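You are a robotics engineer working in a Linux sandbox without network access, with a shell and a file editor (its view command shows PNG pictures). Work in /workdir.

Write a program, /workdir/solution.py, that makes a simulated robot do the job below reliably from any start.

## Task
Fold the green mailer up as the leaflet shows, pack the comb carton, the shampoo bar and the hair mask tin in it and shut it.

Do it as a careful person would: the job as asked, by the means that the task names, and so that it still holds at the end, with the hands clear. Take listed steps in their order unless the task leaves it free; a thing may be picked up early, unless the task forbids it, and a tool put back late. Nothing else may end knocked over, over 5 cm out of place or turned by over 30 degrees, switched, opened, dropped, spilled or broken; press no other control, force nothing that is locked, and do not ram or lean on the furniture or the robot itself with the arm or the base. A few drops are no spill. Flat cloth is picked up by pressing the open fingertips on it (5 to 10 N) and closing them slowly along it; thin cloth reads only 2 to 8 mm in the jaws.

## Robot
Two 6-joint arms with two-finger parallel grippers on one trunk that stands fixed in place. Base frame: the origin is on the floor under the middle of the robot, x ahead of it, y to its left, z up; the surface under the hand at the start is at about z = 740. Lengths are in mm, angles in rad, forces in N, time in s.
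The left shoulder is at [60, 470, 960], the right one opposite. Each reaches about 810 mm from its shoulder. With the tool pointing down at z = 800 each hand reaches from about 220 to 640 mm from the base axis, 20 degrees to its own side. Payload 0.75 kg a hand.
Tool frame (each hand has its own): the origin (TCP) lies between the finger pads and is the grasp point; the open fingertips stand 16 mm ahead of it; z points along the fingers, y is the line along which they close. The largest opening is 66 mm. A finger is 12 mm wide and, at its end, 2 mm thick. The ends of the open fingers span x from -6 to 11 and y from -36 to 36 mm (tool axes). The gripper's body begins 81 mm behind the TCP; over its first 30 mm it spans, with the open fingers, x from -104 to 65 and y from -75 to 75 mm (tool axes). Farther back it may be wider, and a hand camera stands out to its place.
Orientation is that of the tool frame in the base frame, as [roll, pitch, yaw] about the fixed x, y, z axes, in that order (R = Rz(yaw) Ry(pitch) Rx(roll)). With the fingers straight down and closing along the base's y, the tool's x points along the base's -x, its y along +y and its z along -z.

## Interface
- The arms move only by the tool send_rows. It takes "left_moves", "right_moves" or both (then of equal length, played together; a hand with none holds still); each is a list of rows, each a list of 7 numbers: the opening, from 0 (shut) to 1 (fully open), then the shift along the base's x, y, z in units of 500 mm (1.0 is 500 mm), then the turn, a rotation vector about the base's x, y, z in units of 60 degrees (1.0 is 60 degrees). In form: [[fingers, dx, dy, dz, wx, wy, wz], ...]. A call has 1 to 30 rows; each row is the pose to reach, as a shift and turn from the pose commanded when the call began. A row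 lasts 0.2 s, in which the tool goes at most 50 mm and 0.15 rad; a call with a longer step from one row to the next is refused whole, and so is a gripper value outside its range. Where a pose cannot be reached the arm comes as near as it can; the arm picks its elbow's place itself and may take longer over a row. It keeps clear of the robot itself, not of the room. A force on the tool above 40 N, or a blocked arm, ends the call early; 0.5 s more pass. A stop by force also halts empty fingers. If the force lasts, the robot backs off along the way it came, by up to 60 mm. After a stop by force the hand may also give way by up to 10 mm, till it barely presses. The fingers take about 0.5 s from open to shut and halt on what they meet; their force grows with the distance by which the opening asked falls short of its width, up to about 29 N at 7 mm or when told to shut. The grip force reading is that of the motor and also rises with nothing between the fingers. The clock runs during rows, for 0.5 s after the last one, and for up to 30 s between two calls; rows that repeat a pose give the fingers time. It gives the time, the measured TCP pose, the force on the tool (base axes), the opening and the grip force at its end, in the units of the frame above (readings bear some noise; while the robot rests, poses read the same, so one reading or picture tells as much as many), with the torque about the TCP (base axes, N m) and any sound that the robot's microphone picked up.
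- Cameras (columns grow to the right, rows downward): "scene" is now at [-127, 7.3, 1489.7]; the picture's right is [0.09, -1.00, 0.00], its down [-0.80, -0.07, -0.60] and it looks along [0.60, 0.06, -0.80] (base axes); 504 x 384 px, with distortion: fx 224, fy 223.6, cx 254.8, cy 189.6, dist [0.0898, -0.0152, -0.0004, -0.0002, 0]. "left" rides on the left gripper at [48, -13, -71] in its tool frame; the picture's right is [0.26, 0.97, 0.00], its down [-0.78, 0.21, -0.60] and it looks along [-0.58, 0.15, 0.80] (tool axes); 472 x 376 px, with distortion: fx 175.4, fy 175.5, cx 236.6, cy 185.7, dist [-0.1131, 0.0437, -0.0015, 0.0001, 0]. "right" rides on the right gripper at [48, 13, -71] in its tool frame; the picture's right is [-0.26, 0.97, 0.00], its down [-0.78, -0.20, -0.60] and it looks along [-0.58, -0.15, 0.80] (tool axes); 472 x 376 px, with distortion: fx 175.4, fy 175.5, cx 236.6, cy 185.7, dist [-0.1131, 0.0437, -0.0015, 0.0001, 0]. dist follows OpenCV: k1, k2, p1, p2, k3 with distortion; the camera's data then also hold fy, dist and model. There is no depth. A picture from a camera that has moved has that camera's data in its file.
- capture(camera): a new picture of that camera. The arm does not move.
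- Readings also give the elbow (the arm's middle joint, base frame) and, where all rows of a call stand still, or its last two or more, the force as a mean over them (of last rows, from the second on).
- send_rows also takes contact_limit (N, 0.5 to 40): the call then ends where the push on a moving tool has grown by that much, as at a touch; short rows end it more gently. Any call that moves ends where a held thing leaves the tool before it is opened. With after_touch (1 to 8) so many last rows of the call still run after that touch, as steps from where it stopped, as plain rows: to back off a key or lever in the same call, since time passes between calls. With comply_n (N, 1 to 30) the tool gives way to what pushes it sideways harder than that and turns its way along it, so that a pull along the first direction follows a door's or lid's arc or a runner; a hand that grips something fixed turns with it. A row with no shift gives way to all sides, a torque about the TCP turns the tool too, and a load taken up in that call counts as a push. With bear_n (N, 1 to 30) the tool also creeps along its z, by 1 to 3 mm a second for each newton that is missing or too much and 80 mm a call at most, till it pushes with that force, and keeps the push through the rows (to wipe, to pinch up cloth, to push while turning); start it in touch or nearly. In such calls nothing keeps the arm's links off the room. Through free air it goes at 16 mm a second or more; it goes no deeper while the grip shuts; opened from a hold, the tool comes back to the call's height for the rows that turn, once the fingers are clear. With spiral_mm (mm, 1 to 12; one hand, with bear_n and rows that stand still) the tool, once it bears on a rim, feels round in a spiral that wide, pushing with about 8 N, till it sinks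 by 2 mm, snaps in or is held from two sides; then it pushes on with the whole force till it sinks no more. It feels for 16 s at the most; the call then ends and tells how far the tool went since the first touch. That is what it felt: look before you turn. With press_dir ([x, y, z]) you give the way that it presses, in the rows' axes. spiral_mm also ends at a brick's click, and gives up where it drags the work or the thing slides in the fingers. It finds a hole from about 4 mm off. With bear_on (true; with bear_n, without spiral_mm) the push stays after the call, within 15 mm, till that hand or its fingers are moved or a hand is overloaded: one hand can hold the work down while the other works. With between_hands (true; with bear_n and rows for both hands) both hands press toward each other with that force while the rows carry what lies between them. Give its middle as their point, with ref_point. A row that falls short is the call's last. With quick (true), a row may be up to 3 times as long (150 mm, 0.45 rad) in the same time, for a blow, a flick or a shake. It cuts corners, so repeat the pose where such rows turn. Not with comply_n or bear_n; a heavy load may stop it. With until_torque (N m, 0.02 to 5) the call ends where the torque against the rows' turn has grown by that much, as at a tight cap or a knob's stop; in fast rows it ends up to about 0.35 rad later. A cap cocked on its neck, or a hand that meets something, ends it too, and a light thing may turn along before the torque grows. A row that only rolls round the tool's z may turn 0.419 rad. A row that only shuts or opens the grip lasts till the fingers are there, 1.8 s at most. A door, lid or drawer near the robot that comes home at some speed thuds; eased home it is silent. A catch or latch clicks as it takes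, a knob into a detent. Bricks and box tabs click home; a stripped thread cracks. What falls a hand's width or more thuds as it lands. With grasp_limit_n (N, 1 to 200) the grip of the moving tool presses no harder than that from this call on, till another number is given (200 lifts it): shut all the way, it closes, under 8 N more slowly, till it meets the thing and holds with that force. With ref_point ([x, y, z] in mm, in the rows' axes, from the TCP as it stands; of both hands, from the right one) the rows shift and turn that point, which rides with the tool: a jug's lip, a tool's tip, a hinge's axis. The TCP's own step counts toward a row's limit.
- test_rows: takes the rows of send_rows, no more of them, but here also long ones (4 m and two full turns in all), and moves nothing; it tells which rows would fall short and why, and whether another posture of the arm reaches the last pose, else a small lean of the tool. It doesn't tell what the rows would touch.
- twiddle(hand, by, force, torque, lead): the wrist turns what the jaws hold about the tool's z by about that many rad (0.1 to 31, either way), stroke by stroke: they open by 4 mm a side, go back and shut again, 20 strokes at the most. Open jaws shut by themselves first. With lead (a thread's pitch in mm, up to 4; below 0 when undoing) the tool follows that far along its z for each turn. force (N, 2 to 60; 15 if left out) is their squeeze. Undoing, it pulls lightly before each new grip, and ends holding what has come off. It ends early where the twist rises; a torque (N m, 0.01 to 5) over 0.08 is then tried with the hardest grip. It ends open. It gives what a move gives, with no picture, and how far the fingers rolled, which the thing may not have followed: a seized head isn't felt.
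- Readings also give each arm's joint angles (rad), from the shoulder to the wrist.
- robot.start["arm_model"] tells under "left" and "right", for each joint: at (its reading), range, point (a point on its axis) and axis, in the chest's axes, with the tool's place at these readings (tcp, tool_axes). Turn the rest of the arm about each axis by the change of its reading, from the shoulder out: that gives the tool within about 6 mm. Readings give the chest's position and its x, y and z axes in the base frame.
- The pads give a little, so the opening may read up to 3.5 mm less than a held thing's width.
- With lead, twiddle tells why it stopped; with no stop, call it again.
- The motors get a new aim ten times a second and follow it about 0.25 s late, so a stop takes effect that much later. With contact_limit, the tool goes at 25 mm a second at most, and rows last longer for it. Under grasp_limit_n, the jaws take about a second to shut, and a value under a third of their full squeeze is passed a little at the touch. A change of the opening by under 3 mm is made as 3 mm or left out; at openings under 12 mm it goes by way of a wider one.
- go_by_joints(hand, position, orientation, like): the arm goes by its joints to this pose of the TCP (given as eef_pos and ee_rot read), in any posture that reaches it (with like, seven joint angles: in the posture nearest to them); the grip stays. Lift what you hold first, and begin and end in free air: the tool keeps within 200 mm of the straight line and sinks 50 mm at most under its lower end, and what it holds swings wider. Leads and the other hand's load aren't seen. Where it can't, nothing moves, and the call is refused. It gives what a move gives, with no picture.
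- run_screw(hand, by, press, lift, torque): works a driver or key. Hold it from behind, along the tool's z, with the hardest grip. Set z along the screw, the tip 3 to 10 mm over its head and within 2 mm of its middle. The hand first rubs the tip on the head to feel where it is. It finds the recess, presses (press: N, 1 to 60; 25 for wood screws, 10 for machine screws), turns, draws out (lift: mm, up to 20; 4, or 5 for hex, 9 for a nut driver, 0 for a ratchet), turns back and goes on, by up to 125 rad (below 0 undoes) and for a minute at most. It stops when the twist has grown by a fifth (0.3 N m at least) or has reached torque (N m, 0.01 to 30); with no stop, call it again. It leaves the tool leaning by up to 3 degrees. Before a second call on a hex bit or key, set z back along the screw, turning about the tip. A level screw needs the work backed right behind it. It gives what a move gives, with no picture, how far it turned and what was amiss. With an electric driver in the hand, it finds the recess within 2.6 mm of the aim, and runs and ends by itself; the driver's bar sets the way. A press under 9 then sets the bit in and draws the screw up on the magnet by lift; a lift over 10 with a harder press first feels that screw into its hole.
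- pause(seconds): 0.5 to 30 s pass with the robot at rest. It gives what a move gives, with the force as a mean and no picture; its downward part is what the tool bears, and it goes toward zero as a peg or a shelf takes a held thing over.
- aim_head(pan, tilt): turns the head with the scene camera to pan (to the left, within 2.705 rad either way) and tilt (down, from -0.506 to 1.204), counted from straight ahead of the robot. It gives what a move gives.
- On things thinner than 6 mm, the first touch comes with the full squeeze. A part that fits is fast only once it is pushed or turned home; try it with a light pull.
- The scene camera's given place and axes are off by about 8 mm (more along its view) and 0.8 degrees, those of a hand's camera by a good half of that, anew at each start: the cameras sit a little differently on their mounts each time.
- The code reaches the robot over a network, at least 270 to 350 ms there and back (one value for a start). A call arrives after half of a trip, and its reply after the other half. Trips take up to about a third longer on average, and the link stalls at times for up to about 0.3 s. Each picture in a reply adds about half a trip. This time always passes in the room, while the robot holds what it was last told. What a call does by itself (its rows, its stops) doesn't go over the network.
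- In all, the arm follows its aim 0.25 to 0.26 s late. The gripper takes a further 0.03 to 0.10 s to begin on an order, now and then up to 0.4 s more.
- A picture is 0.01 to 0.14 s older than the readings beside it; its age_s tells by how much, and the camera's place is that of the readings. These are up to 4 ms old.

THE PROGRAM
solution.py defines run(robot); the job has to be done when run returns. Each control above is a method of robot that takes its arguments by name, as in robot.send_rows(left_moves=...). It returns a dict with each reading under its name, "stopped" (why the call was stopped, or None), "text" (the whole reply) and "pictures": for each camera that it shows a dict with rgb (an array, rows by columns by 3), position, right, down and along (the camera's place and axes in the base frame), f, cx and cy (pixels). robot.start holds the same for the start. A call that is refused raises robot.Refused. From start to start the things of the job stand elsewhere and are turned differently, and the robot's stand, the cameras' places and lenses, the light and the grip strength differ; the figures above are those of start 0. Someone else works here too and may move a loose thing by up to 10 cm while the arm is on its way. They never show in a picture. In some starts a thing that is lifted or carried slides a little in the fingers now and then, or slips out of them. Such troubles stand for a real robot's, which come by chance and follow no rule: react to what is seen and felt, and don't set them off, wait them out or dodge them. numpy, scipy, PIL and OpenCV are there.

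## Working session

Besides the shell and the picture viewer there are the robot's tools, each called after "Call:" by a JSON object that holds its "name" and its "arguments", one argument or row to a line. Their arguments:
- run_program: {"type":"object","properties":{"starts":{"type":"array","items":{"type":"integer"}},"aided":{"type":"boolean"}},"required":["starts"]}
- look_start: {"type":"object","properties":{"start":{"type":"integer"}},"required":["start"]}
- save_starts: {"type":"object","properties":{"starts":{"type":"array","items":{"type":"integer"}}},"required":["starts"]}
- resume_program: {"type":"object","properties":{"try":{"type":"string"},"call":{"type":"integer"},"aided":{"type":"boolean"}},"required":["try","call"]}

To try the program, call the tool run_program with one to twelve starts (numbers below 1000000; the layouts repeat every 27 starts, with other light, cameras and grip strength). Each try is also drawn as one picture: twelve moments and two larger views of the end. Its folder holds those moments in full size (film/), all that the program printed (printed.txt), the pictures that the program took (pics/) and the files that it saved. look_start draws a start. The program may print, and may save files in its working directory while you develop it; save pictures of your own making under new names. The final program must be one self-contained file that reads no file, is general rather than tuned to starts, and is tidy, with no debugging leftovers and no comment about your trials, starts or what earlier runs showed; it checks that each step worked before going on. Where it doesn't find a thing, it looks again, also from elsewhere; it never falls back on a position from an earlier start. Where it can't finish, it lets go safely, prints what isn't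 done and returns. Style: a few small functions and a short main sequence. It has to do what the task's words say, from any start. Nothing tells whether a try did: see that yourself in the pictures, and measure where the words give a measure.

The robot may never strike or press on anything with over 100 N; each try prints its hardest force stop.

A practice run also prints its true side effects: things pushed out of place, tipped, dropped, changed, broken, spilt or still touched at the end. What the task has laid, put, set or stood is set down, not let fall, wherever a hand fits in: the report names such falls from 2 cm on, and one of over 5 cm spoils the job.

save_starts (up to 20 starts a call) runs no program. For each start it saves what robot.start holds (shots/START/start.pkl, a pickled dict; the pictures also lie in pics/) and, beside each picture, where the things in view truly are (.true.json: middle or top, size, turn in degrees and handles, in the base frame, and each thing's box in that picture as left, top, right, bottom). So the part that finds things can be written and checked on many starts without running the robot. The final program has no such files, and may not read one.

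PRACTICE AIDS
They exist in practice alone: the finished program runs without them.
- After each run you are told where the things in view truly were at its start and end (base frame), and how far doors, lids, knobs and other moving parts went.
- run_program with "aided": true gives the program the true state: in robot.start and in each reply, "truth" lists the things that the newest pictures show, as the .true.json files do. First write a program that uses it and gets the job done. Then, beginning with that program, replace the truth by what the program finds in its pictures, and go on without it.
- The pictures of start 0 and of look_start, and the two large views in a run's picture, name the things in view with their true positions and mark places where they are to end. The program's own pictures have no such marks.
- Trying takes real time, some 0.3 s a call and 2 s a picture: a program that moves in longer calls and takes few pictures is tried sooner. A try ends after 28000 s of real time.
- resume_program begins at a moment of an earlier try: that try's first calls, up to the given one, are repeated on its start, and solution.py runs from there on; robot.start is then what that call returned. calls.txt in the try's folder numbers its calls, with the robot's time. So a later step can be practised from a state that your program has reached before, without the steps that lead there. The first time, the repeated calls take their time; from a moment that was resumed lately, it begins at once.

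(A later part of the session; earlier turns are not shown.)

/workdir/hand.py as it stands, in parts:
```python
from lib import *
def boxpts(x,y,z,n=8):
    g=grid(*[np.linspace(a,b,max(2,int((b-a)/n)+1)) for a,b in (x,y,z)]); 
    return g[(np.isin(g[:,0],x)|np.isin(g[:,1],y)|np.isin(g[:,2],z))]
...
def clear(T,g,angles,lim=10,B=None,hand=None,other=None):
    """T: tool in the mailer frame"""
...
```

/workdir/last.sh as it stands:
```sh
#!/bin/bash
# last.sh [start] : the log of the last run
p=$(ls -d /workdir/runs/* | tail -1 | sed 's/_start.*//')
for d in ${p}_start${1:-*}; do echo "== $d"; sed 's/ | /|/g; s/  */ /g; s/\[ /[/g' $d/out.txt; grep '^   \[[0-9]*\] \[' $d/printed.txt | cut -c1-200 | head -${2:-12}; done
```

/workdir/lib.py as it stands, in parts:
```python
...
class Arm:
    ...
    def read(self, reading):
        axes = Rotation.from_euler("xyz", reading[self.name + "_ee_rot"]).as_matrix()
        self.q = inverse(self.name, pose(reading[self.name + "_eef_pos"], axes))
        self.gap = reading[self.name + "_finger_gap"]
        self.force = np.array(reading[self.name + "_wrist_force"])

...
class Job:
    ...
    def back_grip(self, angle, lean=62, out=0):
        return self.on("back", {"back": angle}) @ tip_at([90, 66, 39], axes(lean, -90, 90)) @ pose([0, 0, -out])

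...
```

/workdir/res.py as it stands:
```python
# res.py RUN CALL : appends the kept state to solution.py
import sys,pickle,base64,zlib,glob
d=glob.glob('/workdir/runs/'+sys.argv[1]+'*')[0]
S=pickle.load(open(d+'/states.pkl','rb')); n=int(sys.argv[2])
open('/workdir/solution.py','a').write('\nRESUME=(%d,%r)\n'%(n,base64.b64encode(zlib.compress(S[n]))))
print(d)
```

Call:
{"name": "resume_program", "arguments": {
  "try": "runs/066_start104",
  "call": 124,
  "aided": true
}}

```text
start 104: the program ran to its end; ended at 348 s after 15 calls; force stops 0; side effects: order box is still touched; picture: runs/067_start104/film.png
truly, at the start (base frame, mm): green mailer middle [327.0, -110.0, 741.0], turned -129.0 degrees; comb carton middle [572.0, 154.0, 748.0], turned -85.0 degrees; green mailer inside top [330.0, -113.0, 743.0], turned -129.0 degrees; shampoo bar middle [420.0, 163.0, 750.0], turned 152.0 degrees; hair mask tin middle [317.0, 179.0, 749.0], turned -165.0 degrees; green mailer back wall middle [400.0, -170.0, 741.0], turned to -0.0 degrees (shut 90.0, open 0.0); green mailer right back ear middle [325.0, -259.0, 741.0], turned to 0.0 degrees (shut 90.0, open 0.0); green mailer lid middle [472.0, -229.0, 741.0], turned to -0.0 degrees (shut 90.0, open 0.0); green mailer left back ear middle [472.0, -79.0, 741.0], turned to 0.0 degrees (shut 90.0, open 0.0); green mailer right outer wall middle [245.0, -210.0, 741.0], turned to -0.0 degrees (shut 90.0, open 0.0); green mailer right lid wing middle [403.0, -313.0, 741.0], turned to 0.0 degrees (shut 90.0, open 0.0); green mailer left outer wall middle [408.0, -10.0, 741.0], turned to -0.0 degrees (shut 90.0, open 0.0); green mailer left lid wing middle [541.0, -145.0, 741.0], turned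 to 0.0 degrees (shut 90.0, open 0.0); green mailer front wall middle [254.0, -51.0, 741.0], turned to 0.0 degrees (shut 90.0, open 0.0); green mailer right wall top middle [220.0, -240.0, 741.0], turned to 0.0 degrees (shut 90.0, open 0.0); green mailer left wall top middle [433.0, 20.0, 741.0], turned to 0.0 degrees (shut 90.0, open 0.0)
truly, at the end (base frame, mm): green mailer middle [385.0, -59.0, 741.0], turned -146.0 degrees; comb carton middle [346.0, -771.0, 748.0], turned -160.0 degrees; green mailer inside top [388.0, -62.0, 743.0], turned -146.0 degrees; shampoo bar middle [476.0, -641.0, 750.0], turned 60.0 degrees; hair mask tin middle [347.0, -644.0, 749.0], turned 122.0 degrees; green mailer back wall middle [438.0, -138.0, 742.0], turned to 0.0 degrees (shut 90.0, open 0.0); green mailer front wall middle [352.0, -9.0, 777.0], turned to 88.1 degrees (shut 90.0, open 0.0); green mailer left front ear middle [436.0, 66.0, 775.0], turned to -37.0 degrees (shut 90.0, open 0.0); green mailer right back ear middle [351.0, -194.0, 764.0], turned to 59.4 degrees (shut 90.0, open 0.0); green mailer left back ear middle [534.0, -72.0, 742.0], turned to 0.8 degrees (shut 90.0, open 0.0); green mailer left outer wall middle [493.0, 13.0, 742.0], turned to 0.3 degrees (shut 90.0, open 0.0); green mailer lid middle [489.0, -215.0, 742.0], turned to -0.0 degrees (shut 90.0, open 0.0); green mailer right outer wall middle [278.0, -130.0, 742.0], turned to 0.1 degrees (shut 90.0, open 0.0); green mailer left wall top middle [525.0, 34.0, 742.0], turned to 0.4 degrees (shut 90.0, open 0.0); green mailer right front ear middle [251.0, -57.0, 775.0], turned to -37.0 degrees (shut 90.0, open 0.0); green mailer left lid wing middle [580.0, -155.0, 742.0], turned to 1.2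 degrees (shut 90.0, open 0.0)
truly, parts that move: green mailer back wall turns from 90 (shut) to 0 (open) degrees: -0 at the start, -0.5 to 2.3 on the way, 0 at the end; green mailer right back ear turns from 90 (shut) to 0 (open) degrees: 0 at the start, 0 to 89.6 on the way, 59.4 at the end; green mailer lid turns from 90 (shut) to 0 (open) degrees: -0 at the start, -0.1 to 2.2 on the way, -0 at the end; green mailer left back ear turns from 90 (shut) to 0 (open) degrees: 0 at the start, 0 to 0.8 on the way, 0.8 at the end; green mailer right outer wall turns from 90 (shut) to 0 (open) degrees: -0 at the start, -0.1 to 0.5 on the way, 0.1 at the end; green mailer right lid wing turns from 90 (shut) to 0 (open) degrees: 0 at the start, 0 to 0.3 on the way, 0.3 at the end; green mailer left outer wall turns from 90 (shut) to 0 (open) degrees: -0 at the start, -0 to 0.5 on the way, 0.3 at the end; green mailer left lid wing turns from 90 (shut) to 0 (open) degrees: 0 at the start, 0 to 1.3 on the way, 1.2 at the end
```

```bash
cd /workdir; ./last.sh | cut -c1-170
```

```text
== /workdir/runs/067_start104
[126 332s] 150 box[385, -59, 741] -146 t0|F146 lfe-26 rbe59 lw1|l [-22 -5 45] e[-2 -1 3] F[-14 19 13] g22|r [-5 43 2] e[1 7 0] F[2 -4 15] g0
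[128 334s] push 5 box[385, -59, 741] -146 t0|F147 lfe-28 rbe59 lw1|l [-22 -5 43] e[-2 -1 1] F[-3 5 13] g20|r [-5 43 2] e[1 7 0] F[2 -5 15] g0
[130 336s] push 10 box[385, -59, 741] -146 t0|F148 lfe-31 rbe59 lw1|l [-22 -4 43] e[-2 -1 1] F[4 -1 14] g20|r [-5 43 2] e[1 7 0] F[2 -4 15] g0
[132 338s] push 14 box[385, -59, 741] -146 t0|F150 lfe-40 rbe59 lw1|l [-22 -6 40] e[-2 -2 -2] F[2 -1 15] g20|r [-5 43 2] e[1 7 0] F[3 -4 16] g0
[134 341s] push 18 box[385, -59, 741] -146 t0|F158 lfe-68 rbe59 lw1|l [-21 -9 31] e[-2 -5 -11] F[3 -1 15] g20|r [-5 43 2] e[1 7 0] F[2 -3 16] g0
[136 343s] push 22 box[385, -59, 741] -146 t0|F159 lfe-71 rbe59 lw1|l [-21 -10 29] e[-2 -6 -13] F[6 -5 18] g20|r [-5 43 2] e[1 7 0] F[3 -4 15] g0
[139 346s] free box[385, -59, 741] -146 t0|F88 lfe-37 rfe-37 rbe59 lw1|l [-50 -110 109] e[0 -1 -3] F[9 -8 -9] g22|r [-5 43 2] e[1 7 0] F[2 -5 14] g0
```

```bash
cd /workdir; sed -n '/def boxpts/,$p' hand.py | head -40; cat > t.py <<'EOF'
from lib import *
h=open('hand.py').read(); exec(h[h.index('def boxpts'):])
j=Job.__new__(Job); j.box=np.eye(4)
for ear in (-10,-21,-37):
  for lean in (62,66,70):
    j.angles={'front':88,'left front ear':ear,'right front ear':ear,'back':91,'right back ear':90}
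    a=[c for c in clear(j.back_grip(91,lean),0,j.angles,lim=20) if 'fing' not in c]
    j.angles['back']=0
    print(ear,lean,a,'|',[c for c in clear(j.back_grip(0,lean),0,j.angles,lim=20) if 'fing' not in c])
EOF
python3 t.py
```

```text
def boxpts(x,y,z,n=8):
    g=grid(*[np.linspace(a,b,max(2,int((b-a)/n)+1)) for a,b in (x,y,z)]); 
    return g[(np.isin(g[:,0],x)|np.isin(g[:,1],y)|np.isin(g[:,2],z))]
def handpts(g):
    P={}
    f=[]
    for d in np.arange(0,82,3.):
        for s in (1,-1):
            for x in np.linspace(-5-d*.28,5+d*.28,5):
                for y in (0,2+min(d*.44,32)): f.append([2.5+x,s*(g/2+y),16-d])
    f=np.array(f); P['tip']=f[f[:,2]>3]; P['fing']=f[f[:,2]<=3]
    w=max(62,g/2+42)
    P['rail']=boxpts((-30,30),(-w,w),(-111,-70)); P['body']=boxpts((-35,35),(-35,35),(-210,-111))
    P['mount']=boxpts((-104,-30),(-22,22),(-140,-88)); P['cam']=boxpts((30,65),(-28,28),(-111,-68))
    return P
def pdist(name,T,pts):
    p=apply(inv(T),pts); poly=np.array(PANELS[name][3],float); a=poly; b=np.roll(poly,-1,0); d=b-a
    r=p[:,None,:2]-a; t=np.clip((r*d).sum(2)/(d*d).sum(1),0,1); e=np.linalg.norm(r-t[...,None]*d,axis=2).min(1)
    ins=((d[:,0]*r[...,1]-d[:,1]*r[...,0])>=0).all(1)
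    return np.hypot(np.where(ins,0,e),np.maximum(abs(p[:,2]-1.5)-1.5,0)).min()
def clear(T,g,angles,lim=10,B=None,hand=None,other=None):
    """T: tool in the mailer frame"""
    out=[]; PP=panel_poses(angles); H={k:apply(T,v) for k,v in handpts(g).items()}
    for k,p in H.items():
        for n in PANELS:
            d=pdist(n,PP[n],p)
            if d<lim and k!='tip': out.append('%s-%s %.0f'%(k,n,d))
        if p[:,2].min()<lim and k not in('tip','fing'): out.append('%s-table %.0f'%(k,p[:,2].min()))
        if B is not None:
            b=apply(B,p); m=(b[:,2]<850)&(b[:,2]>780)
            if m.any() and b[m,0].min()<200: out.append('%s-platform %.0f'%(k,b[m,0].min()))
    if hand: out.append('margin %.2f'%margin(inverse(hand,B@T)))
    if other:
        from scipy.spatial import cKDTree
        out.append('other %.0f'%cKDTree(apply(other[0],np.vstack(list(handpts(other[1]).values())))).query(np.vstack(list(H.values())))[0].min())
    return out
I=np.eye(4)
-10 62 ['rail-front 8', 'rail-right front ear 9', 'mount-front 7', 'mount-right front ear 8'] | []
-10 66 ['rail-front 14', 'rail-right front ear 15', 'mount-front 10', 'mount-right front ear 12', 'cam-lid 13', 'cam-right wing 13'] | ['cam-lid 13', 'cam-right wing 13', 'cam-table 16']
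-10 70 ['mount-front 14', 'mount-right front ear 15', 'cam-lid 6', 'cam-right wing 6'] | ['cam-lid 6', 'cam-right wing 6', 'cam-table 9']
-21 62 ['rail-front 8', 'rail-right front ear 9', 'mount-front 7', 'mount-right front ear 6'] | []
-21 66 ['rail-front 14', 'rail-right front ear 16', 'mount-front 10', 'mount-right front ear 10', 'cam-lid 13', 'cam-right wing 13'] | ['cam-lid 13', 'cam-right wing 13', 'cam-table 16']
-21 70 ['mount-front 14', 'mount-right front ear 14', 'cam-lid 6', 'cam-right wing 6'] | ['cam-lid 6', 'cam-right wing 6', 'cam-table 9']
-37 62 ['rail-front 8', 'rail-right front ear 9', 'mount-front 7', 'mount-right front ear 3'] | []
-37 66 ['rail-front 14', 'rail-right front ear 16', 'mount-front 10', 'mount-right front ear 7', 'cam-lid 13', 'cam-right wing 13'] | ['cam-lid 13', 'cam-right wing 13', 'cam-table 16']
-37 70 ['mount-front 14', 'mount-right front ear 11', 'cam-lid 6', 'cam-right wing 6'] | ['cam-lid 6', 'cam-right wing 6', 'cam-table 9']
```

```bash
cd /workdir && ls && wc -l src/*.py && cat build.sh go.sh && cat src/e_fold.py
```

```text
an.py
an4.py
an5.py
best.py
build.sh
cal.pkl
cal1.py
cal2.pkl
cal2.py
cam.py
chk.py
dev.py
dev0.py
dry.py
e1.py
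e10.py
e11.py
e12.py
e13.py
e14.py
e15.py
e16.py
e17.py
e18.py
e19.py
e2.py
e20.py
e21.py
e22.py
e23.py
e24.py
e25.py
e26.py
e27.py
e28.py
e29.py
e3.py
e30.py
e31.py
e32.py
e33.py
e34.py
e35.py
e36.py
e37.py
e38.py
e39.py
e4.py
e40.py
e41.py
e42.py
e43.py
e44.py
e45.py
e46.py
e47.py
e5.py
e6.py
e7.py
e8.py
e9.py
go.sh
hand.py
jt.py
kin.py
last.sh
lay.py
lay2.py
lf.py
lg.py
lib.py
m1.py
m2.py
m3.py
mont.py
pics
pv.sh
res.py
runs
scan.py
shots
solution.py
src
src_v1
src_v2
start0
sub.py
sweep.py
t.py
t2.py
tpl.pkl
tpl0.py
v
vis.py
xlib.py
xlib0.py
  156 src/a_geom.py
  190 src/b_arm.py
   39 src/c_model.py
  107 src/c_see.py
  122 src/c_track.py
   58 src/c_wares.py
  122 src/d_cal.py
  474 src/e_fold.py
  251 src/f_pack.py
 1519 total
#!/bin/bash
cat src/*.py dev.py "$@" > solution.py
cat src/*.py dev.py > lib.py
#!/bin/bash
# go.sh exp RUN CALL
./build.sh $1.py && python3 res.py $2 $3


# ----------------------------------------------------------------- folding

STATION_FRONT = flat(370, -50, -142)
STATION = {LEFT: flat(382, -60, -119), RIGHT: flat(385, 20, -78)}


def axes(lean, toward, camera):
    """Tool axes: the fingers point down, by lean degrees towards one compass direction; the camera is on another."""
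    return rot(Z, toward) @ rot(Y, -lean) @ DOWN @ rot(Z, toward + 180 - camera)


def tip_at(point, R, tip=TIP):
    return pose(np.array(point, float) - R @ tip, R)


def lower_tip(R, opening):
    return TIP - np.sign(R[2, 1]) * (opening / 2 + 1) * Y


def through(points, u):
    """The point at 0..1 of a line through evenly timed points."""
    return np.array([np.interp(u, np.linspace(0, 1, len(points)), column) for column in np.transpose(points)])


# Pushing the left back ear in: its angle, the tip's height, and the tool's lean, heading and camera side.
SWEEP = np.array([(0, 35, 52, 20, 172), (28, 35, 50, 30, 163), (50, 35, 41, 40, 150), (75, 35, 34, 50, 135),
                  (100, 36, 30, 60, 120), (130, 38, 30, 72, 105), (165, 40, 38, 78, 95)], float)


STATION_LID = flat(405, -15, -90)


class Job:
    def __init__(self, rig):
        self.rig, self.angles, self.goods = rig, {}, {}
        self.box, self.head_error = calibrate(rig)

    def on(self, name, angles):
        """The pose of a panel, with some creases at other angles than they have."""
        return self.box @ panel_poses({**self.angles, **angles})[name]

    def shot(self, camera):
        """A new picture, and the true pose of its camera."""
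        picture = self.rig.look(camera)
        if camera == "scene":
            return picture, self.head_error @ camera_pose(picture)
        return picture, true_camera(camera, joints_of(camera, picture), self.rig[camera].errors)

    def locate(self, hands=HANDS, doubts={}, slide=10):
        """Corrects the mailer's pose and the doubtful crease angles from the hands' cameras."""
        views = [View(*self.shot(hand)) for hand in hands]
        fits = [fit_mailer(views, self.box, self.angles, doubts, slide)]
        for camera in ("scene", *HANDS):
            if max(fit[3] for fit in fits) < 0.45:
                guess = search_mailer(*self.shot(camera), self.angles, self.box, 120, 32)
                fits += [] if guess is None else [fit_mailer(views, guess, self.angles, doubts, slide)]
        self.box, self.angles, self.errors, self.share = max(fits, key=lambda fit: fit[3])
        require(self.share > 0.25, "the mailer is not to be seen in the shape that it should have")

    def hover(self, hand, place, opening, doubts={}):
        """Goes to a pose that place() gives from the mailer's, and follows the mailer if it has moved."""
        for _ in range(3):
            aim = place()
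            self.travel(hand, aim, opening)
            self.locate(HANDS, doubts)
            if apart(aim, place()) < 8:
                return

    def pinch(self, hand, thickness=CARD):
        """Shuts the jaws and tells whether card of that thickness is between them."""
        self.rig.go({}, opening={hand: 0}, rest=4)
        self.rig.run()
        return -2.2 < self.rig[hand].gap - thickness < 3

    def travel(self, hand, T, opening):
        self.rig.go({hand: by_joints(self.rig[hand], T)}, speed=200, opening={hand: opening})
        self.rig.settle(hand)

    def park(self, hand):
        self.rig.go({hand: by_joints(self.rig[hand], parked(hand))}, speed=200)

    def back_off(self, hand, distance=50, opening=None):
        arm = self.rig[hand]
        self.rig.go({}, push={hand: [0, 0, 0]})
        if opening is not None:
            self.rig.go({}, opening={hand: opening}, rest=4)
        self.rig.go({hand: arm.goal @ pose([0, 0, -distance])})

    def hold_floor(self, hand, x, y, R, force=17):
        self.travel(hand, self.box @ tip_at([x, y, 85], R), 0)
        self.rig.go({hand: self.box @ tip_at([x, y, 2], R)})
        self.rig.go({}, push={hand: [0, 0, -force]}, rest=1)

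    def peel_ear(self):
        """One fingertip presses beside the right back ear's crease, the other lifts its edge by friction."""
        rig, ear = self.rig, "right back ear"
        grip = lambda angle, z, shift: pose([0, 0, z]) @ self.on(ear, {ear: angle}) @ tip_at(
            [146.5 - shift, 88, 0], axes(2.9, 180, 270), TIP - 30 * Y)
        self.hover(RIGHT, lambda: grip(-1.5, 30, 0), 60)
        top = max(a for a in range(25, 51, 5) if a == 25 or margin(rig[RIGHT].joints(grip(a, 6, 0))) > 0.06)
        rig.go({RIGHT: grip(-1.5, -1, 0)}, speed=40)
        rig.go({}, push={RIGHT: [0, 0, -11]}, rest=1)
        self.note("down")
        rig.go({RIGHT: lambda u: grip(mix(-1.5, 2, u), -2, 2 * u)}, speed=4, opening={RIGHT: 40})
        rig.go({RIGHT: lambda u: grip(mix(2, top, u), -2, 2.5)}, speed=60)
        rig.run(grasp_limit_n=7)
        self.note("peeled %d" % top, RIGHT)
        rig.go({RIGHT: grip(top, 6, 2.5)}, opening={RIGHT: rig[RIGHT].gap + 6}, push={RIGHT: [0, 0, 0]}, rest=1)
        rig.go({RIGHT: grip(top / 2, 55, 0)})
        rig.run(grasp_limit_n=200)
        self.angles[ear] = 18
        self.locate(HANDS, {ear: 12})
        return self.angles[ear] > 8

    def ear_grip(self, angle, radius=37):
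        ear = "right back ear"
        return self.on(ear, {ear: angle}) @ tip_at([90 + radius, 88, 1.5], axes(90, 180, 270))

    def pinch_ear(self):
        rig, R = self.rig, axes(50, 180, 270)
        low = lambda x, z: self.box @ tip_at([x, 88, z], R, lower_tip(R, 26))
        self.travel(RIGHT, low(152, 30), 26)
        rig.go({RIGHT: low(150, 5)}, speed=60)
        rig.go({RIGHT: low(129, 5)}, speed=40)
        self.note("under", RIGHT)
        rig.go({RIGHT: self.ear_grip(40)}, speed=20, opening={RIGHT: 0}, rest=2)
        self.note("pinched", RIGHT)
        require(self.pinch(RIGHT), "the ear is not in the jaws")
        if min(rig[RIGHT].joints(self.ear_grip(angle))[4] for angle in range(40, 91, 5)) < 0.3:
            self.carry(RIGHT, slid(self.box, 0, 0, 16), 645)
        rig.go({RIGHT: lambda u: self.ear_grip(mix(40, 90, u))})
        self.angles["right back ear"] = 90

    def carry(self, hand, goal, limit=None, lift=4):
        """Slides the held mailer over the table."""
        grip, start = inv(self.box) @ self.rig[hand].goal, self.box
        def way(u):
            box = between(start, goal, u)
            back = min(0, limit - apply(box, RIM)[:, 0].max()) if limit else 0
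            return pose([back, 0, lift * min(1, 8 * u, 8 - 8 * u)]) @ box @ grip
        self.rig.go({hand: way}, speed=70)
        self.box = way(1) @ inv(grip)

    def tilt(self, hand, point, axis, degrees, grip):
        """Tips the held mailer about a line of its own frame."""
        self.rig.go({hand: self.box @ pose(point, rot(axis, degrees)) @ pose(-np.array(point, float)) @ grip}, speed=50)

    def raise_front_wall(self):
        rig, R, x = self.rig, axes(50, 55, -35), -24
        grip = inv(self.box) @ rig[RIGHT].goal
        rig.go({RIGHT: self.ear_grip(120)}, rest=3)
        rig.go({RIGHT: self.box @ grip})
        low = lambda y, z: self.box @ tip_at([x, y, z], R, lower_tip(R, 40))
        self.travel(LEFT, low(-150, 35), 40)
        self.tilt(RIGHT, [0, 300, 0], X, -3.2, grip)
        rig.go({LEFT: low(-148, 4)}, speed=60)
        self.note("lifted", "scene", LEFT)
        rig.go({LEFT: low(-117, 4)}, speed=50)
        self.tilt(RIGHT, [0, 300, 0], X, 0, grip)
        self.back_off(RIGHT, 45, 24)
        self.angles.update({"front": 10, "right back ear": 59})
        self.box = self.box @ pose([-3, 4, 0])
        self.hold_floor(RIGHT, -12, 45, axes(25, -125, -35))
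        self.locate(HANDS, {"front": 8, "right back ear": 10})
        arc = lambda angle, opening: self.box @ tip_at(
            apply(panel_poses({"front": angle})["front"], [x, -117, -1]), R, lower_tip(R, opening))
        rig.go({LEFT: lambda u: arc(mix(10, 70, u), 40)}, speed=70)
        rig.go({LEFT: arc(75, 22)}, opening={LEFT: 22})
        self.angles["front"] = 70
        self.locate(HANDS, {"front": 10})
        self.keep()
        rig.go({LEFT: lambda u: arc(mix(75, 135, u), 22)}, speed=70)
        rig.go({LEFT: lambda u: arc(mix(135, 159, u), 22)}, speed=20, rest=5)
        self.note("over", RIGHT)
        self.angles["front"] = 85
        rig.go({LEFT: lambda u: arc(mix(159, 80, u), 22)}, speed=100)
        self.back_off(LEFT, 70)
        self.back_off(RIGHT, 100)
        self.locate(HANDS, {"front": 12, "left front ear": 8, "right front ear": 8})
        require(self.angles["front"] > 72, "the front wall does not stay up")

    def back_grip(self, angle, lean=62, out=0):
        return self.on("back", {"back": angle}) @ tip_at([90, 66, 39], axes(lean, -90, 90)) @ pose([0, 0, -out])

    def raise_back_wall(self):
        """The right hand swings the wall up by its ear, and goes on holding that ear."""
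        rig, ear = self.rig, "right back ear"
        aside = lambda x, z=0: self.box @ pose([x, 0, z]) @ inv(self.box)
        self.travel(RIGHT, aside(14, 45) @ self.back_grip(0, out=20), 60)
        self.locate(HANDS, {ear: 10})
        rig.go({RIGHT: aside(14) @ self.back_grip(0)})
        self.angles[ear] = 90
        rig.go({RIGHT: self.back_grip(0)}, speed=30, opening={RIGHT: 30})
        require(self.pinch(RIGHT), "the ear is not in the jaws")
        self.note("pinched", RIGHT, LEFT)
        for angle, force in ((45, 0), (70, 5), (92, 10)):
            start, self.angles["back"] = self.angles.get("back", 0), angle
            rig.go({RIGHT: lambda u: self.back_grip(mix(start, angle, u))}, speed=60, push={RIGHT: [0, 0, -force]})
            self.note("back %d" % angle, LEFT, RIGHT)
        self.angles["back"] = 90

    def swing_back(self, angle, force=0):
        """Turns the back wall by its held ear; the table bears the floor."""
        start = self.angles["back"]
        grip = inv(self.on("back", {})) @ self.rig[RIGHT].goal
        self.rig.go({RIGHT: lambda u: self.on("back", {"back": mix(start, angle, u)}) @ grip}, speed=70,
                    push={RIGHT: [0, 0, -min(force, 7)]})
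        self.rig.go({}, push={RIGHT: [0, 0, -force]}, rest=1)
        self.angles["back"] = angle

    def fold_back_ear(self, hand):
        """Shut fingertips push the ear in from under the lid's wing, far enough for it to stay."""
        rig, s, ear = self.rig, -SIDE[hand], hand + " back ear"
        def at(angle, out=0):
            height, lean, *ways = (np.interp(angle, SWEEP[:, 0], column) for column in SWEEP.T[1:])
            point = apply(panel_poses({**self.angles, ear: angle})[ear], [s * (132 + out), 59 + height, -5])
            return self.box @ tip_at(point, axes(lean, *(90 + s * (90 - np.array(ways)))))
        start = self.angles.get(ear, 0) - 16
        self.travel(hand, pose([0, 0, 40]) @ at(start, 25), 0)
        rig.go({hand: at(start)})
        for end, wall, force in ((65, 92, 22), (110, 82, 4), (165, 92, 22)):
            if hand == LEFT:
                self.swing_back(wall, force)
            self.angles[ear] = end
            rig.go({hand: lambda u: at(mix(start, end, u))}, speed=70, rest=5 * (end == 165))
            self.note("ear %d" % end, hand)
            start = end
        self.angles[ear] = 95
        rig.go({hand: lambda u: at(mix(165, 110, u))})
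        rig.go({hand: pose([0, 0, 60]) @ at(105)})
        self.locate([hand], {"back": 3})

    def fold_front_ear(self, hand, most=162):
        """Pinches the ear from above and turns it in, far enough for it to stay."""
        rig, ear = self.rig, hand + " front ear"
        grip = lambda angle, up=0: pose([0, 0, up]) @ self.on(ear, {ear: angle}) @ tip_at(
            [-SIDE[hand] * 129, -110, 1.5], rot(Z, SIDE[hand] * 11) @ axes(90, 90, 0))
        start = self.angles.get(ear, 0)
        self.travel(hand, grip(start, 45), 44)
        self.locate(HANDS, {ear: 8, "front": 3})
        start = self.angles[ear]
        rig.go({hand: grip(start)}, speed=60)
        require(self.pinch(hand), "the ear is not in the jaws")
        self.note("pinched", hand)
        for a, b in ((start, 45), (45, 100), (100, 140), (140, most)):
            self.angles[ear] = b
            rig.go({hand: lambda u: grip(mix(a, b, u))}, rest=5 * (b == most))
            self.note("ear %d" % b, hand)
        self.angles[ear] = 85
        rig.go({hand: lambda u: grip(mix(most, 85, u))})
        self.angles["front"], front = 92, self.angles["front"]
        rig.go({hand: grip(85)}, speed=40, rest=1)
        rig.go({}, opening={hand: 14}, rest=2)
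        rig.go({hand: grip(85, 45)})
        self.angles["front"] = front
        self.note("done", hand)

    def side_pose(self, hand, x, z, lean=43, opening=0):
        """The tool with its inner fingertip x out from the middle and z high, leaning outwards."""
        s = -SIDE[hand]
        R = rot(X, 8) @ axes(lean, 90 + 90 * s, 90 - s * np.interp(lean, [0, 30, 43], [0, 35, 90]))
        return self.box @ tip_at([s * x, -10, z], R, TIP - s * np.sign(R[0, 1]) * opening / 2 * Y)

    def follow(self, hand, keys, steps):
        for u in np.arange(1, steps + 1) / steps:
            key = through(keys, u)
            self.rig.go({hand: self.side_pose(hand, *key)}, speed=100, opening={hand: key[3]})

    def curl_side(self, hand):
        rig, s = self.rig, -SIDE[hand]
        other = HANDS[hand == LEFT]
        outer, top, inner = (f"{hand} {name}" for name in ("outer", "top", "inner"))
        at = lambda *key: self.side_pose(hand, *key)
        arc = lambda angle, r: (96 + r * cos(angle), r * sin(angle), 43, 0)
        grip = inv(self.box) @ rig[other].goal
        self.travel(hand, at(262, 45), 0)
        self.tilt(other, [-s * 93, 0, 0], Y, -s * 5, grip)
        rig.go({hand: at(258, 5)}, speed=60)
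        rig.go({hand: at(230, 5)}, speed=50)
        rig.go({hand: at(*arc(12, 132))}, speed=50)
        self.tilt(other, [-s * 93, 0, 0], Y, 0, grip)
        self.note("under", hand)
        self.angles[outer] = 90
        self.follow(hand, [arc(*point) for point in ((12, 132), (28, 126), (42, 110), (55, 85), (68, 62), (80, 58), (92, 55))], 18)
        self.note("outer", hand)
        self.follow(hand, [arc(92, 55), (100, 112, 34, 0), (98, 114, 30, 64)], 8)
        self.angles.update({top: 45, inner: 45})
        self.follow(hand, [(98, 114, 30, 64), (75, 110, 28, 64), (52, 97, 25, 64), (38, 80, 22, 64)], 9)
        self.note("over", hand, other)
        self.angles.update({top: 90, inner: 90})

    def lock_side(self, hand):
        """The jaws squeeze the inner wall against the outer one, and push it down till both tabs have clicked."""
        rig = self.rig
        rig.heard = ""
        if hand == LEFT:
            self.swing_back(90, 12)
        self.follow(hand, [(38, 80, 22, 64), (35, 60, 14, 63), (37, 38, 6, 60), (44, 22, 2, 53), (56, 11, 0, 40),
                           (66, 8, 0, 30), (73, 8, 0, 23)], 18)
        self.note("squeezed", hand)
        rig.go({hand: self.side_pose(hand, 85, 20, 0, 10)}, speed=50, opening={hand: 7}, rest=4)
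        self.note("shut", hand)
        rig.go({}, push={hand: [0, 0, -20]}, rest=5)
        self.note("pushed", hand)
        self.angles.update({hand + " top": 81, hand + " inner": 99, hand + " front ear": 90, hand + " back ear": 90})
        self.back_off(hand, 90, 30)
        self.keep()
        for y, force in ((-8, 20), (-8, 30), (-30, 30), (15, 30)):
            if rig.heard.count("click") >= 2:
                break
            on_top = lambda z: self.box @ tip_at([-SIDE[hand] * 86, y, z], axes(20, 90, 90 + 90 * SIDE[hand]))
            self.travel(hand, on_top(100), 0)
            self.note("above", hand)
            rig.go({hand: on_top(75)}, speed=40)
            rig.go({}, push={hand: [0, 0, -force]}, rest=4)
            self.note("pressed", hand)
            rig.go({hand: on_top(100)}, push={hand: [0, 0, 0]})
            self.note("off", hand)
        require(rig.heard.count("click") >= 2, "the side wall's tabs have not clicked")

    def hold_deep(self, hand):
        self.travel(hand, self.side_pose(hand, 88.5, 100, 0), 30)
        self.rig.go({hand: self.side_pose(hand, 88.5, 22, 0)}, speed=70)
        require(self.pinch(hand, 9), "the side wall is not in the jaws")
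        self.note("held", hand)

    def hold_wall(self, hand, force=10):
        grip = lambda out: self.box @ tip_at([-SIDE[hand] * 88.5, -30, 54], axes(26, 90, 90)) @ pose([0, 0, -out])
        self.hover(hand, lambda: grip(65), 36)
        self.rig.go({hand: grip(0)}, speed=60)
        require(self.pinch(hand, 9), "the side wall is not in the jaws")
        self.rig.go({}, push={hand: [0, 0, -force]}, rest=1)

    def crease_tuck(self, hand):
        """Bends the tuck by its side edge."""
        rig, s = self.rig, -SIDE[hand]
        grip = lambda angle, out=0: self.on("tuck", {"tuck": angle}) @ tip_at(
            [s * 51, 270, 1.5], axes(90, 270 - 60 * s, 270 - 150 * s)) @ pose([0, 0, -out])
        self.travel(hand, grip(0, 60), 50)
        rig.go({hand: grip(0)}, speed=60)
        require(self.pinch(hand), "the tuck is not in the jaws")
        self.note("pinched", hand)
        for a, b in ((0, 60), (60, 120)):
            self.angles["tuck"] = b
            rig.go({hand: lambda u: grip(mix(a, b, u))}, rest=3)
            self.note("tuck %d" % b, hand)
        self.angles["tuck"] = 65
        rig.go({hand: lambda u: grip(mix(120, 65, u))})
        rig.go({}, opening={hand: 20}, rest=2)
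        rig.go({hand: grip(65, 70)})
        self.note("tuck", hand)

    def astride(self, hand, lid, tuck, pitch, r, up=0):
        """The tool with one fingertip on the tuck, r from its crease, and one on the lid; and its opening."""
        s = -SIDE[hand]
        tip = apply(panel_poses({**self.angles, "lid": lid, "tuck": tuck})["tuck"], [s * 20, 245 + r, -1.5])
        R = rot(X, pitch) @ axes(20, 90 + 90 * s, 90 - 90 * s)
        opening = min(OPEN, (r * sin(tuck) + 3) / cos(lid - pitch))
        return self.box @ tip_at(tip + up * Z, R, TIP - np.sign(R[1, 1]) * opening / 2 * Y), opening

    def trace(self, hand, shape, keys, speed=70):
        """Goes through the poses and openings that shape gives along a line of keys."""
        for u in np.linspace(0, 1, 4 * len(keys) - 3)[1:]:
            T, opening = shape(hand, *through(keys, u))
            self.rig.go({hand: T}, speed=speed, opening={hand: opening})

    def on_lid(self, hand, lid, pitch, opening, up=0):
        """The tool with its hind fingertip on the lid; and its opening."""
        s = -SIDE[hand]
        tip = apply(panel_poses({**self.angles, "lid": lid})["lid"], [s * 20, 207, -1.5])
        R = rot(X, pitch) @ axes(20, 90 + 90 * s, 90 - 90 * s)
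        return self.box @ tip_at(tip + up * Z, R, TIP + np.sign(R[1, 1]) * opening / 2 * Y), opening

    def shut_lid(self, hand):
        """The jaws come down astride the bent tuck, steer it in behind the front wall, and press the lid home."""
        rig = self.rig
        self.travel(hand, *self.astride(hand, 0, 62, 0, 46, 30))
        keys = [(0, 62, 0, 46, 30), (0, 62, 0, 46, 0), (5, 95, 0, 44, 0), (15, 124, 0, 41, 0), (30, 126, 0, 38, 0),
                (45, 126, 17, 38, 0), (58, 126, 28, 38, 0), (66, 124, 33, 37, 0)]
        for a, b in zip(keys, keys[1:]):
            self.trace(hand, self.astride, [a, b], 50)
            rig.go({}, push={hand: [0, 0, -5]})
            self.note("lid %d %d" % b[:2], hand)
        self.trace(hand, self.on_lid, [(66, 33, 40), (68, 10, 66)], 40)
        self.note("opened", hand, LEFT)
        self.trace(hand, self.on_lid, [(68, 10, 66), (80, 10, 66), (90, 10, 66)], 30)
        self.note("90", hand, LEFT)
        rig.go({}, push={hand: [0, 0, -12]}, rest=6)
        self.note("push", hand, LEFT)
        rig.go({}, push={hand: [0, 0, 0]}, rest=1)
        rig.go({hand: self.on_lid(hand, 90, 10, 66, 60)[0]}, speed=40)
        self.note("off", hand, LEFT, "scene")

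    def fold_wing(self, hand):
        """From the side, the front finger sweeps the wing round; then the jaws squeeze it against the lid."""
        rig, s, wing = self.rig, -SIDE[hand], hand + " wing"
        def at(angle, out=0):
            tip = apply(panel_poses({**self.angles, wing: angle})[wing], [s * 128, 184, -1.5])
            R = axes(75, 90 + 90 * s, 90 + 90 * s)
            opening = np.clip(64 - tip[1] + (175 - angle) / 6, 0, OPEN)
            return self.box @ tip_at(tip, R, TIP - np.sign(R[1, 1]) * opening / 2 * Y) @ pose([0, 0, -out]), opening
        self.travel(hand, *at(-25, 50))
        for angle in range(-25, 176, 10):
            T, opening = at(angle)
            self.angles[wing] = max(angle, 0)
            rig.go({hand: T}, speed=70, opening={hand: opening})
            if angle in (45, 95, 135):
                self.note("wing %d" % angle, hand)
        rig.go({}, opening={hand: 0}, rest=6)
        self.note("flat", hand)
        for angle in range(175, 85, -20):
            T, opening = at(angle)
            rig.go({hand: T}, opening={hand: opening})
        self.angles[wing] = 95
        rig.go({hand: at(95, 50)[0]})
        self.note("free", hand)

    def watch(self, hand):
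        """Puts a free hand where its camera sees the mailer's side."""
        s = -SIDE[hand]
        self.travel(hand, self.box @ tip_at([s * 190, -20, 130], axes(20, 90 + s * 50, 90 - s * 40)), 0)

    def raise_walls(self):
        require(any(self.peel_ear() for _ in range(4)), "the ear could not be lifted off the table")
        self.pinch_ear()
        self.carry(RIGHT, STATION_FRONT, 645)
        self.locate()
        self.raise_front_wall()
        self.keep()
        self.raise_back_wall()
        self.swing_back(46)
        self.keep()

    def left_side(self):
        self.angles.update({"left front ear": -20, "right front ear": -20})
        self.carry(RIGHT, STATION[LEFT], lift=6)
        self.watch(LEFT)
        self.swing_back(92, 22)
        self.locate()
        self.fold_back_ear(LEFT)
        self.swing_back(50, 2)
        self.fold_front_ear(LEFT)
        self.swing_back(80, 4)
        self.locate(HANDS, {"back": 4})
        self.keep()
        self.curl_side(LEFT)
        self.lock_side(LEFT)
        self.hold_deep(LEFT)
        self.keep()

    def right_side(self):
        rig = self.rig
        self.back_off(RIGHT, 70, 16)
        self.angles["right back ear"] = 65
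        self.locate(HANDS, {"back": 4, "right back ear": 10})
        rig.go({}, push={LEFT: [0, 0, 0]}, rest=1)
        self.carry(LEFT, STATION[LEFT], lift=2)
        rig.go({}, push={LEFT: [0, 0, -10]}, rest=1)
        self.locate()
        self.fold_back_ear(RIGHT)
        self.fold_front_ear(RIGHT)
        self.keep()
        rig.go({}, push={LEFT: [0, 0, 0]}, rest=1)
        self.park(RIGHT)
        self.carry(LEFT, STATION[RIGHT])
        rig.go({}, push={LEFT: [0, 0, -6]}, rest=1)
        self.watch(RIGHT)
        self.locate(HANDS, {"back": 3})
        self.curl_side(RIGHT)
        self.lock_side(RIGHT)
        self.angles.update({"front": 89, "back": 89})
        self.keep()
```

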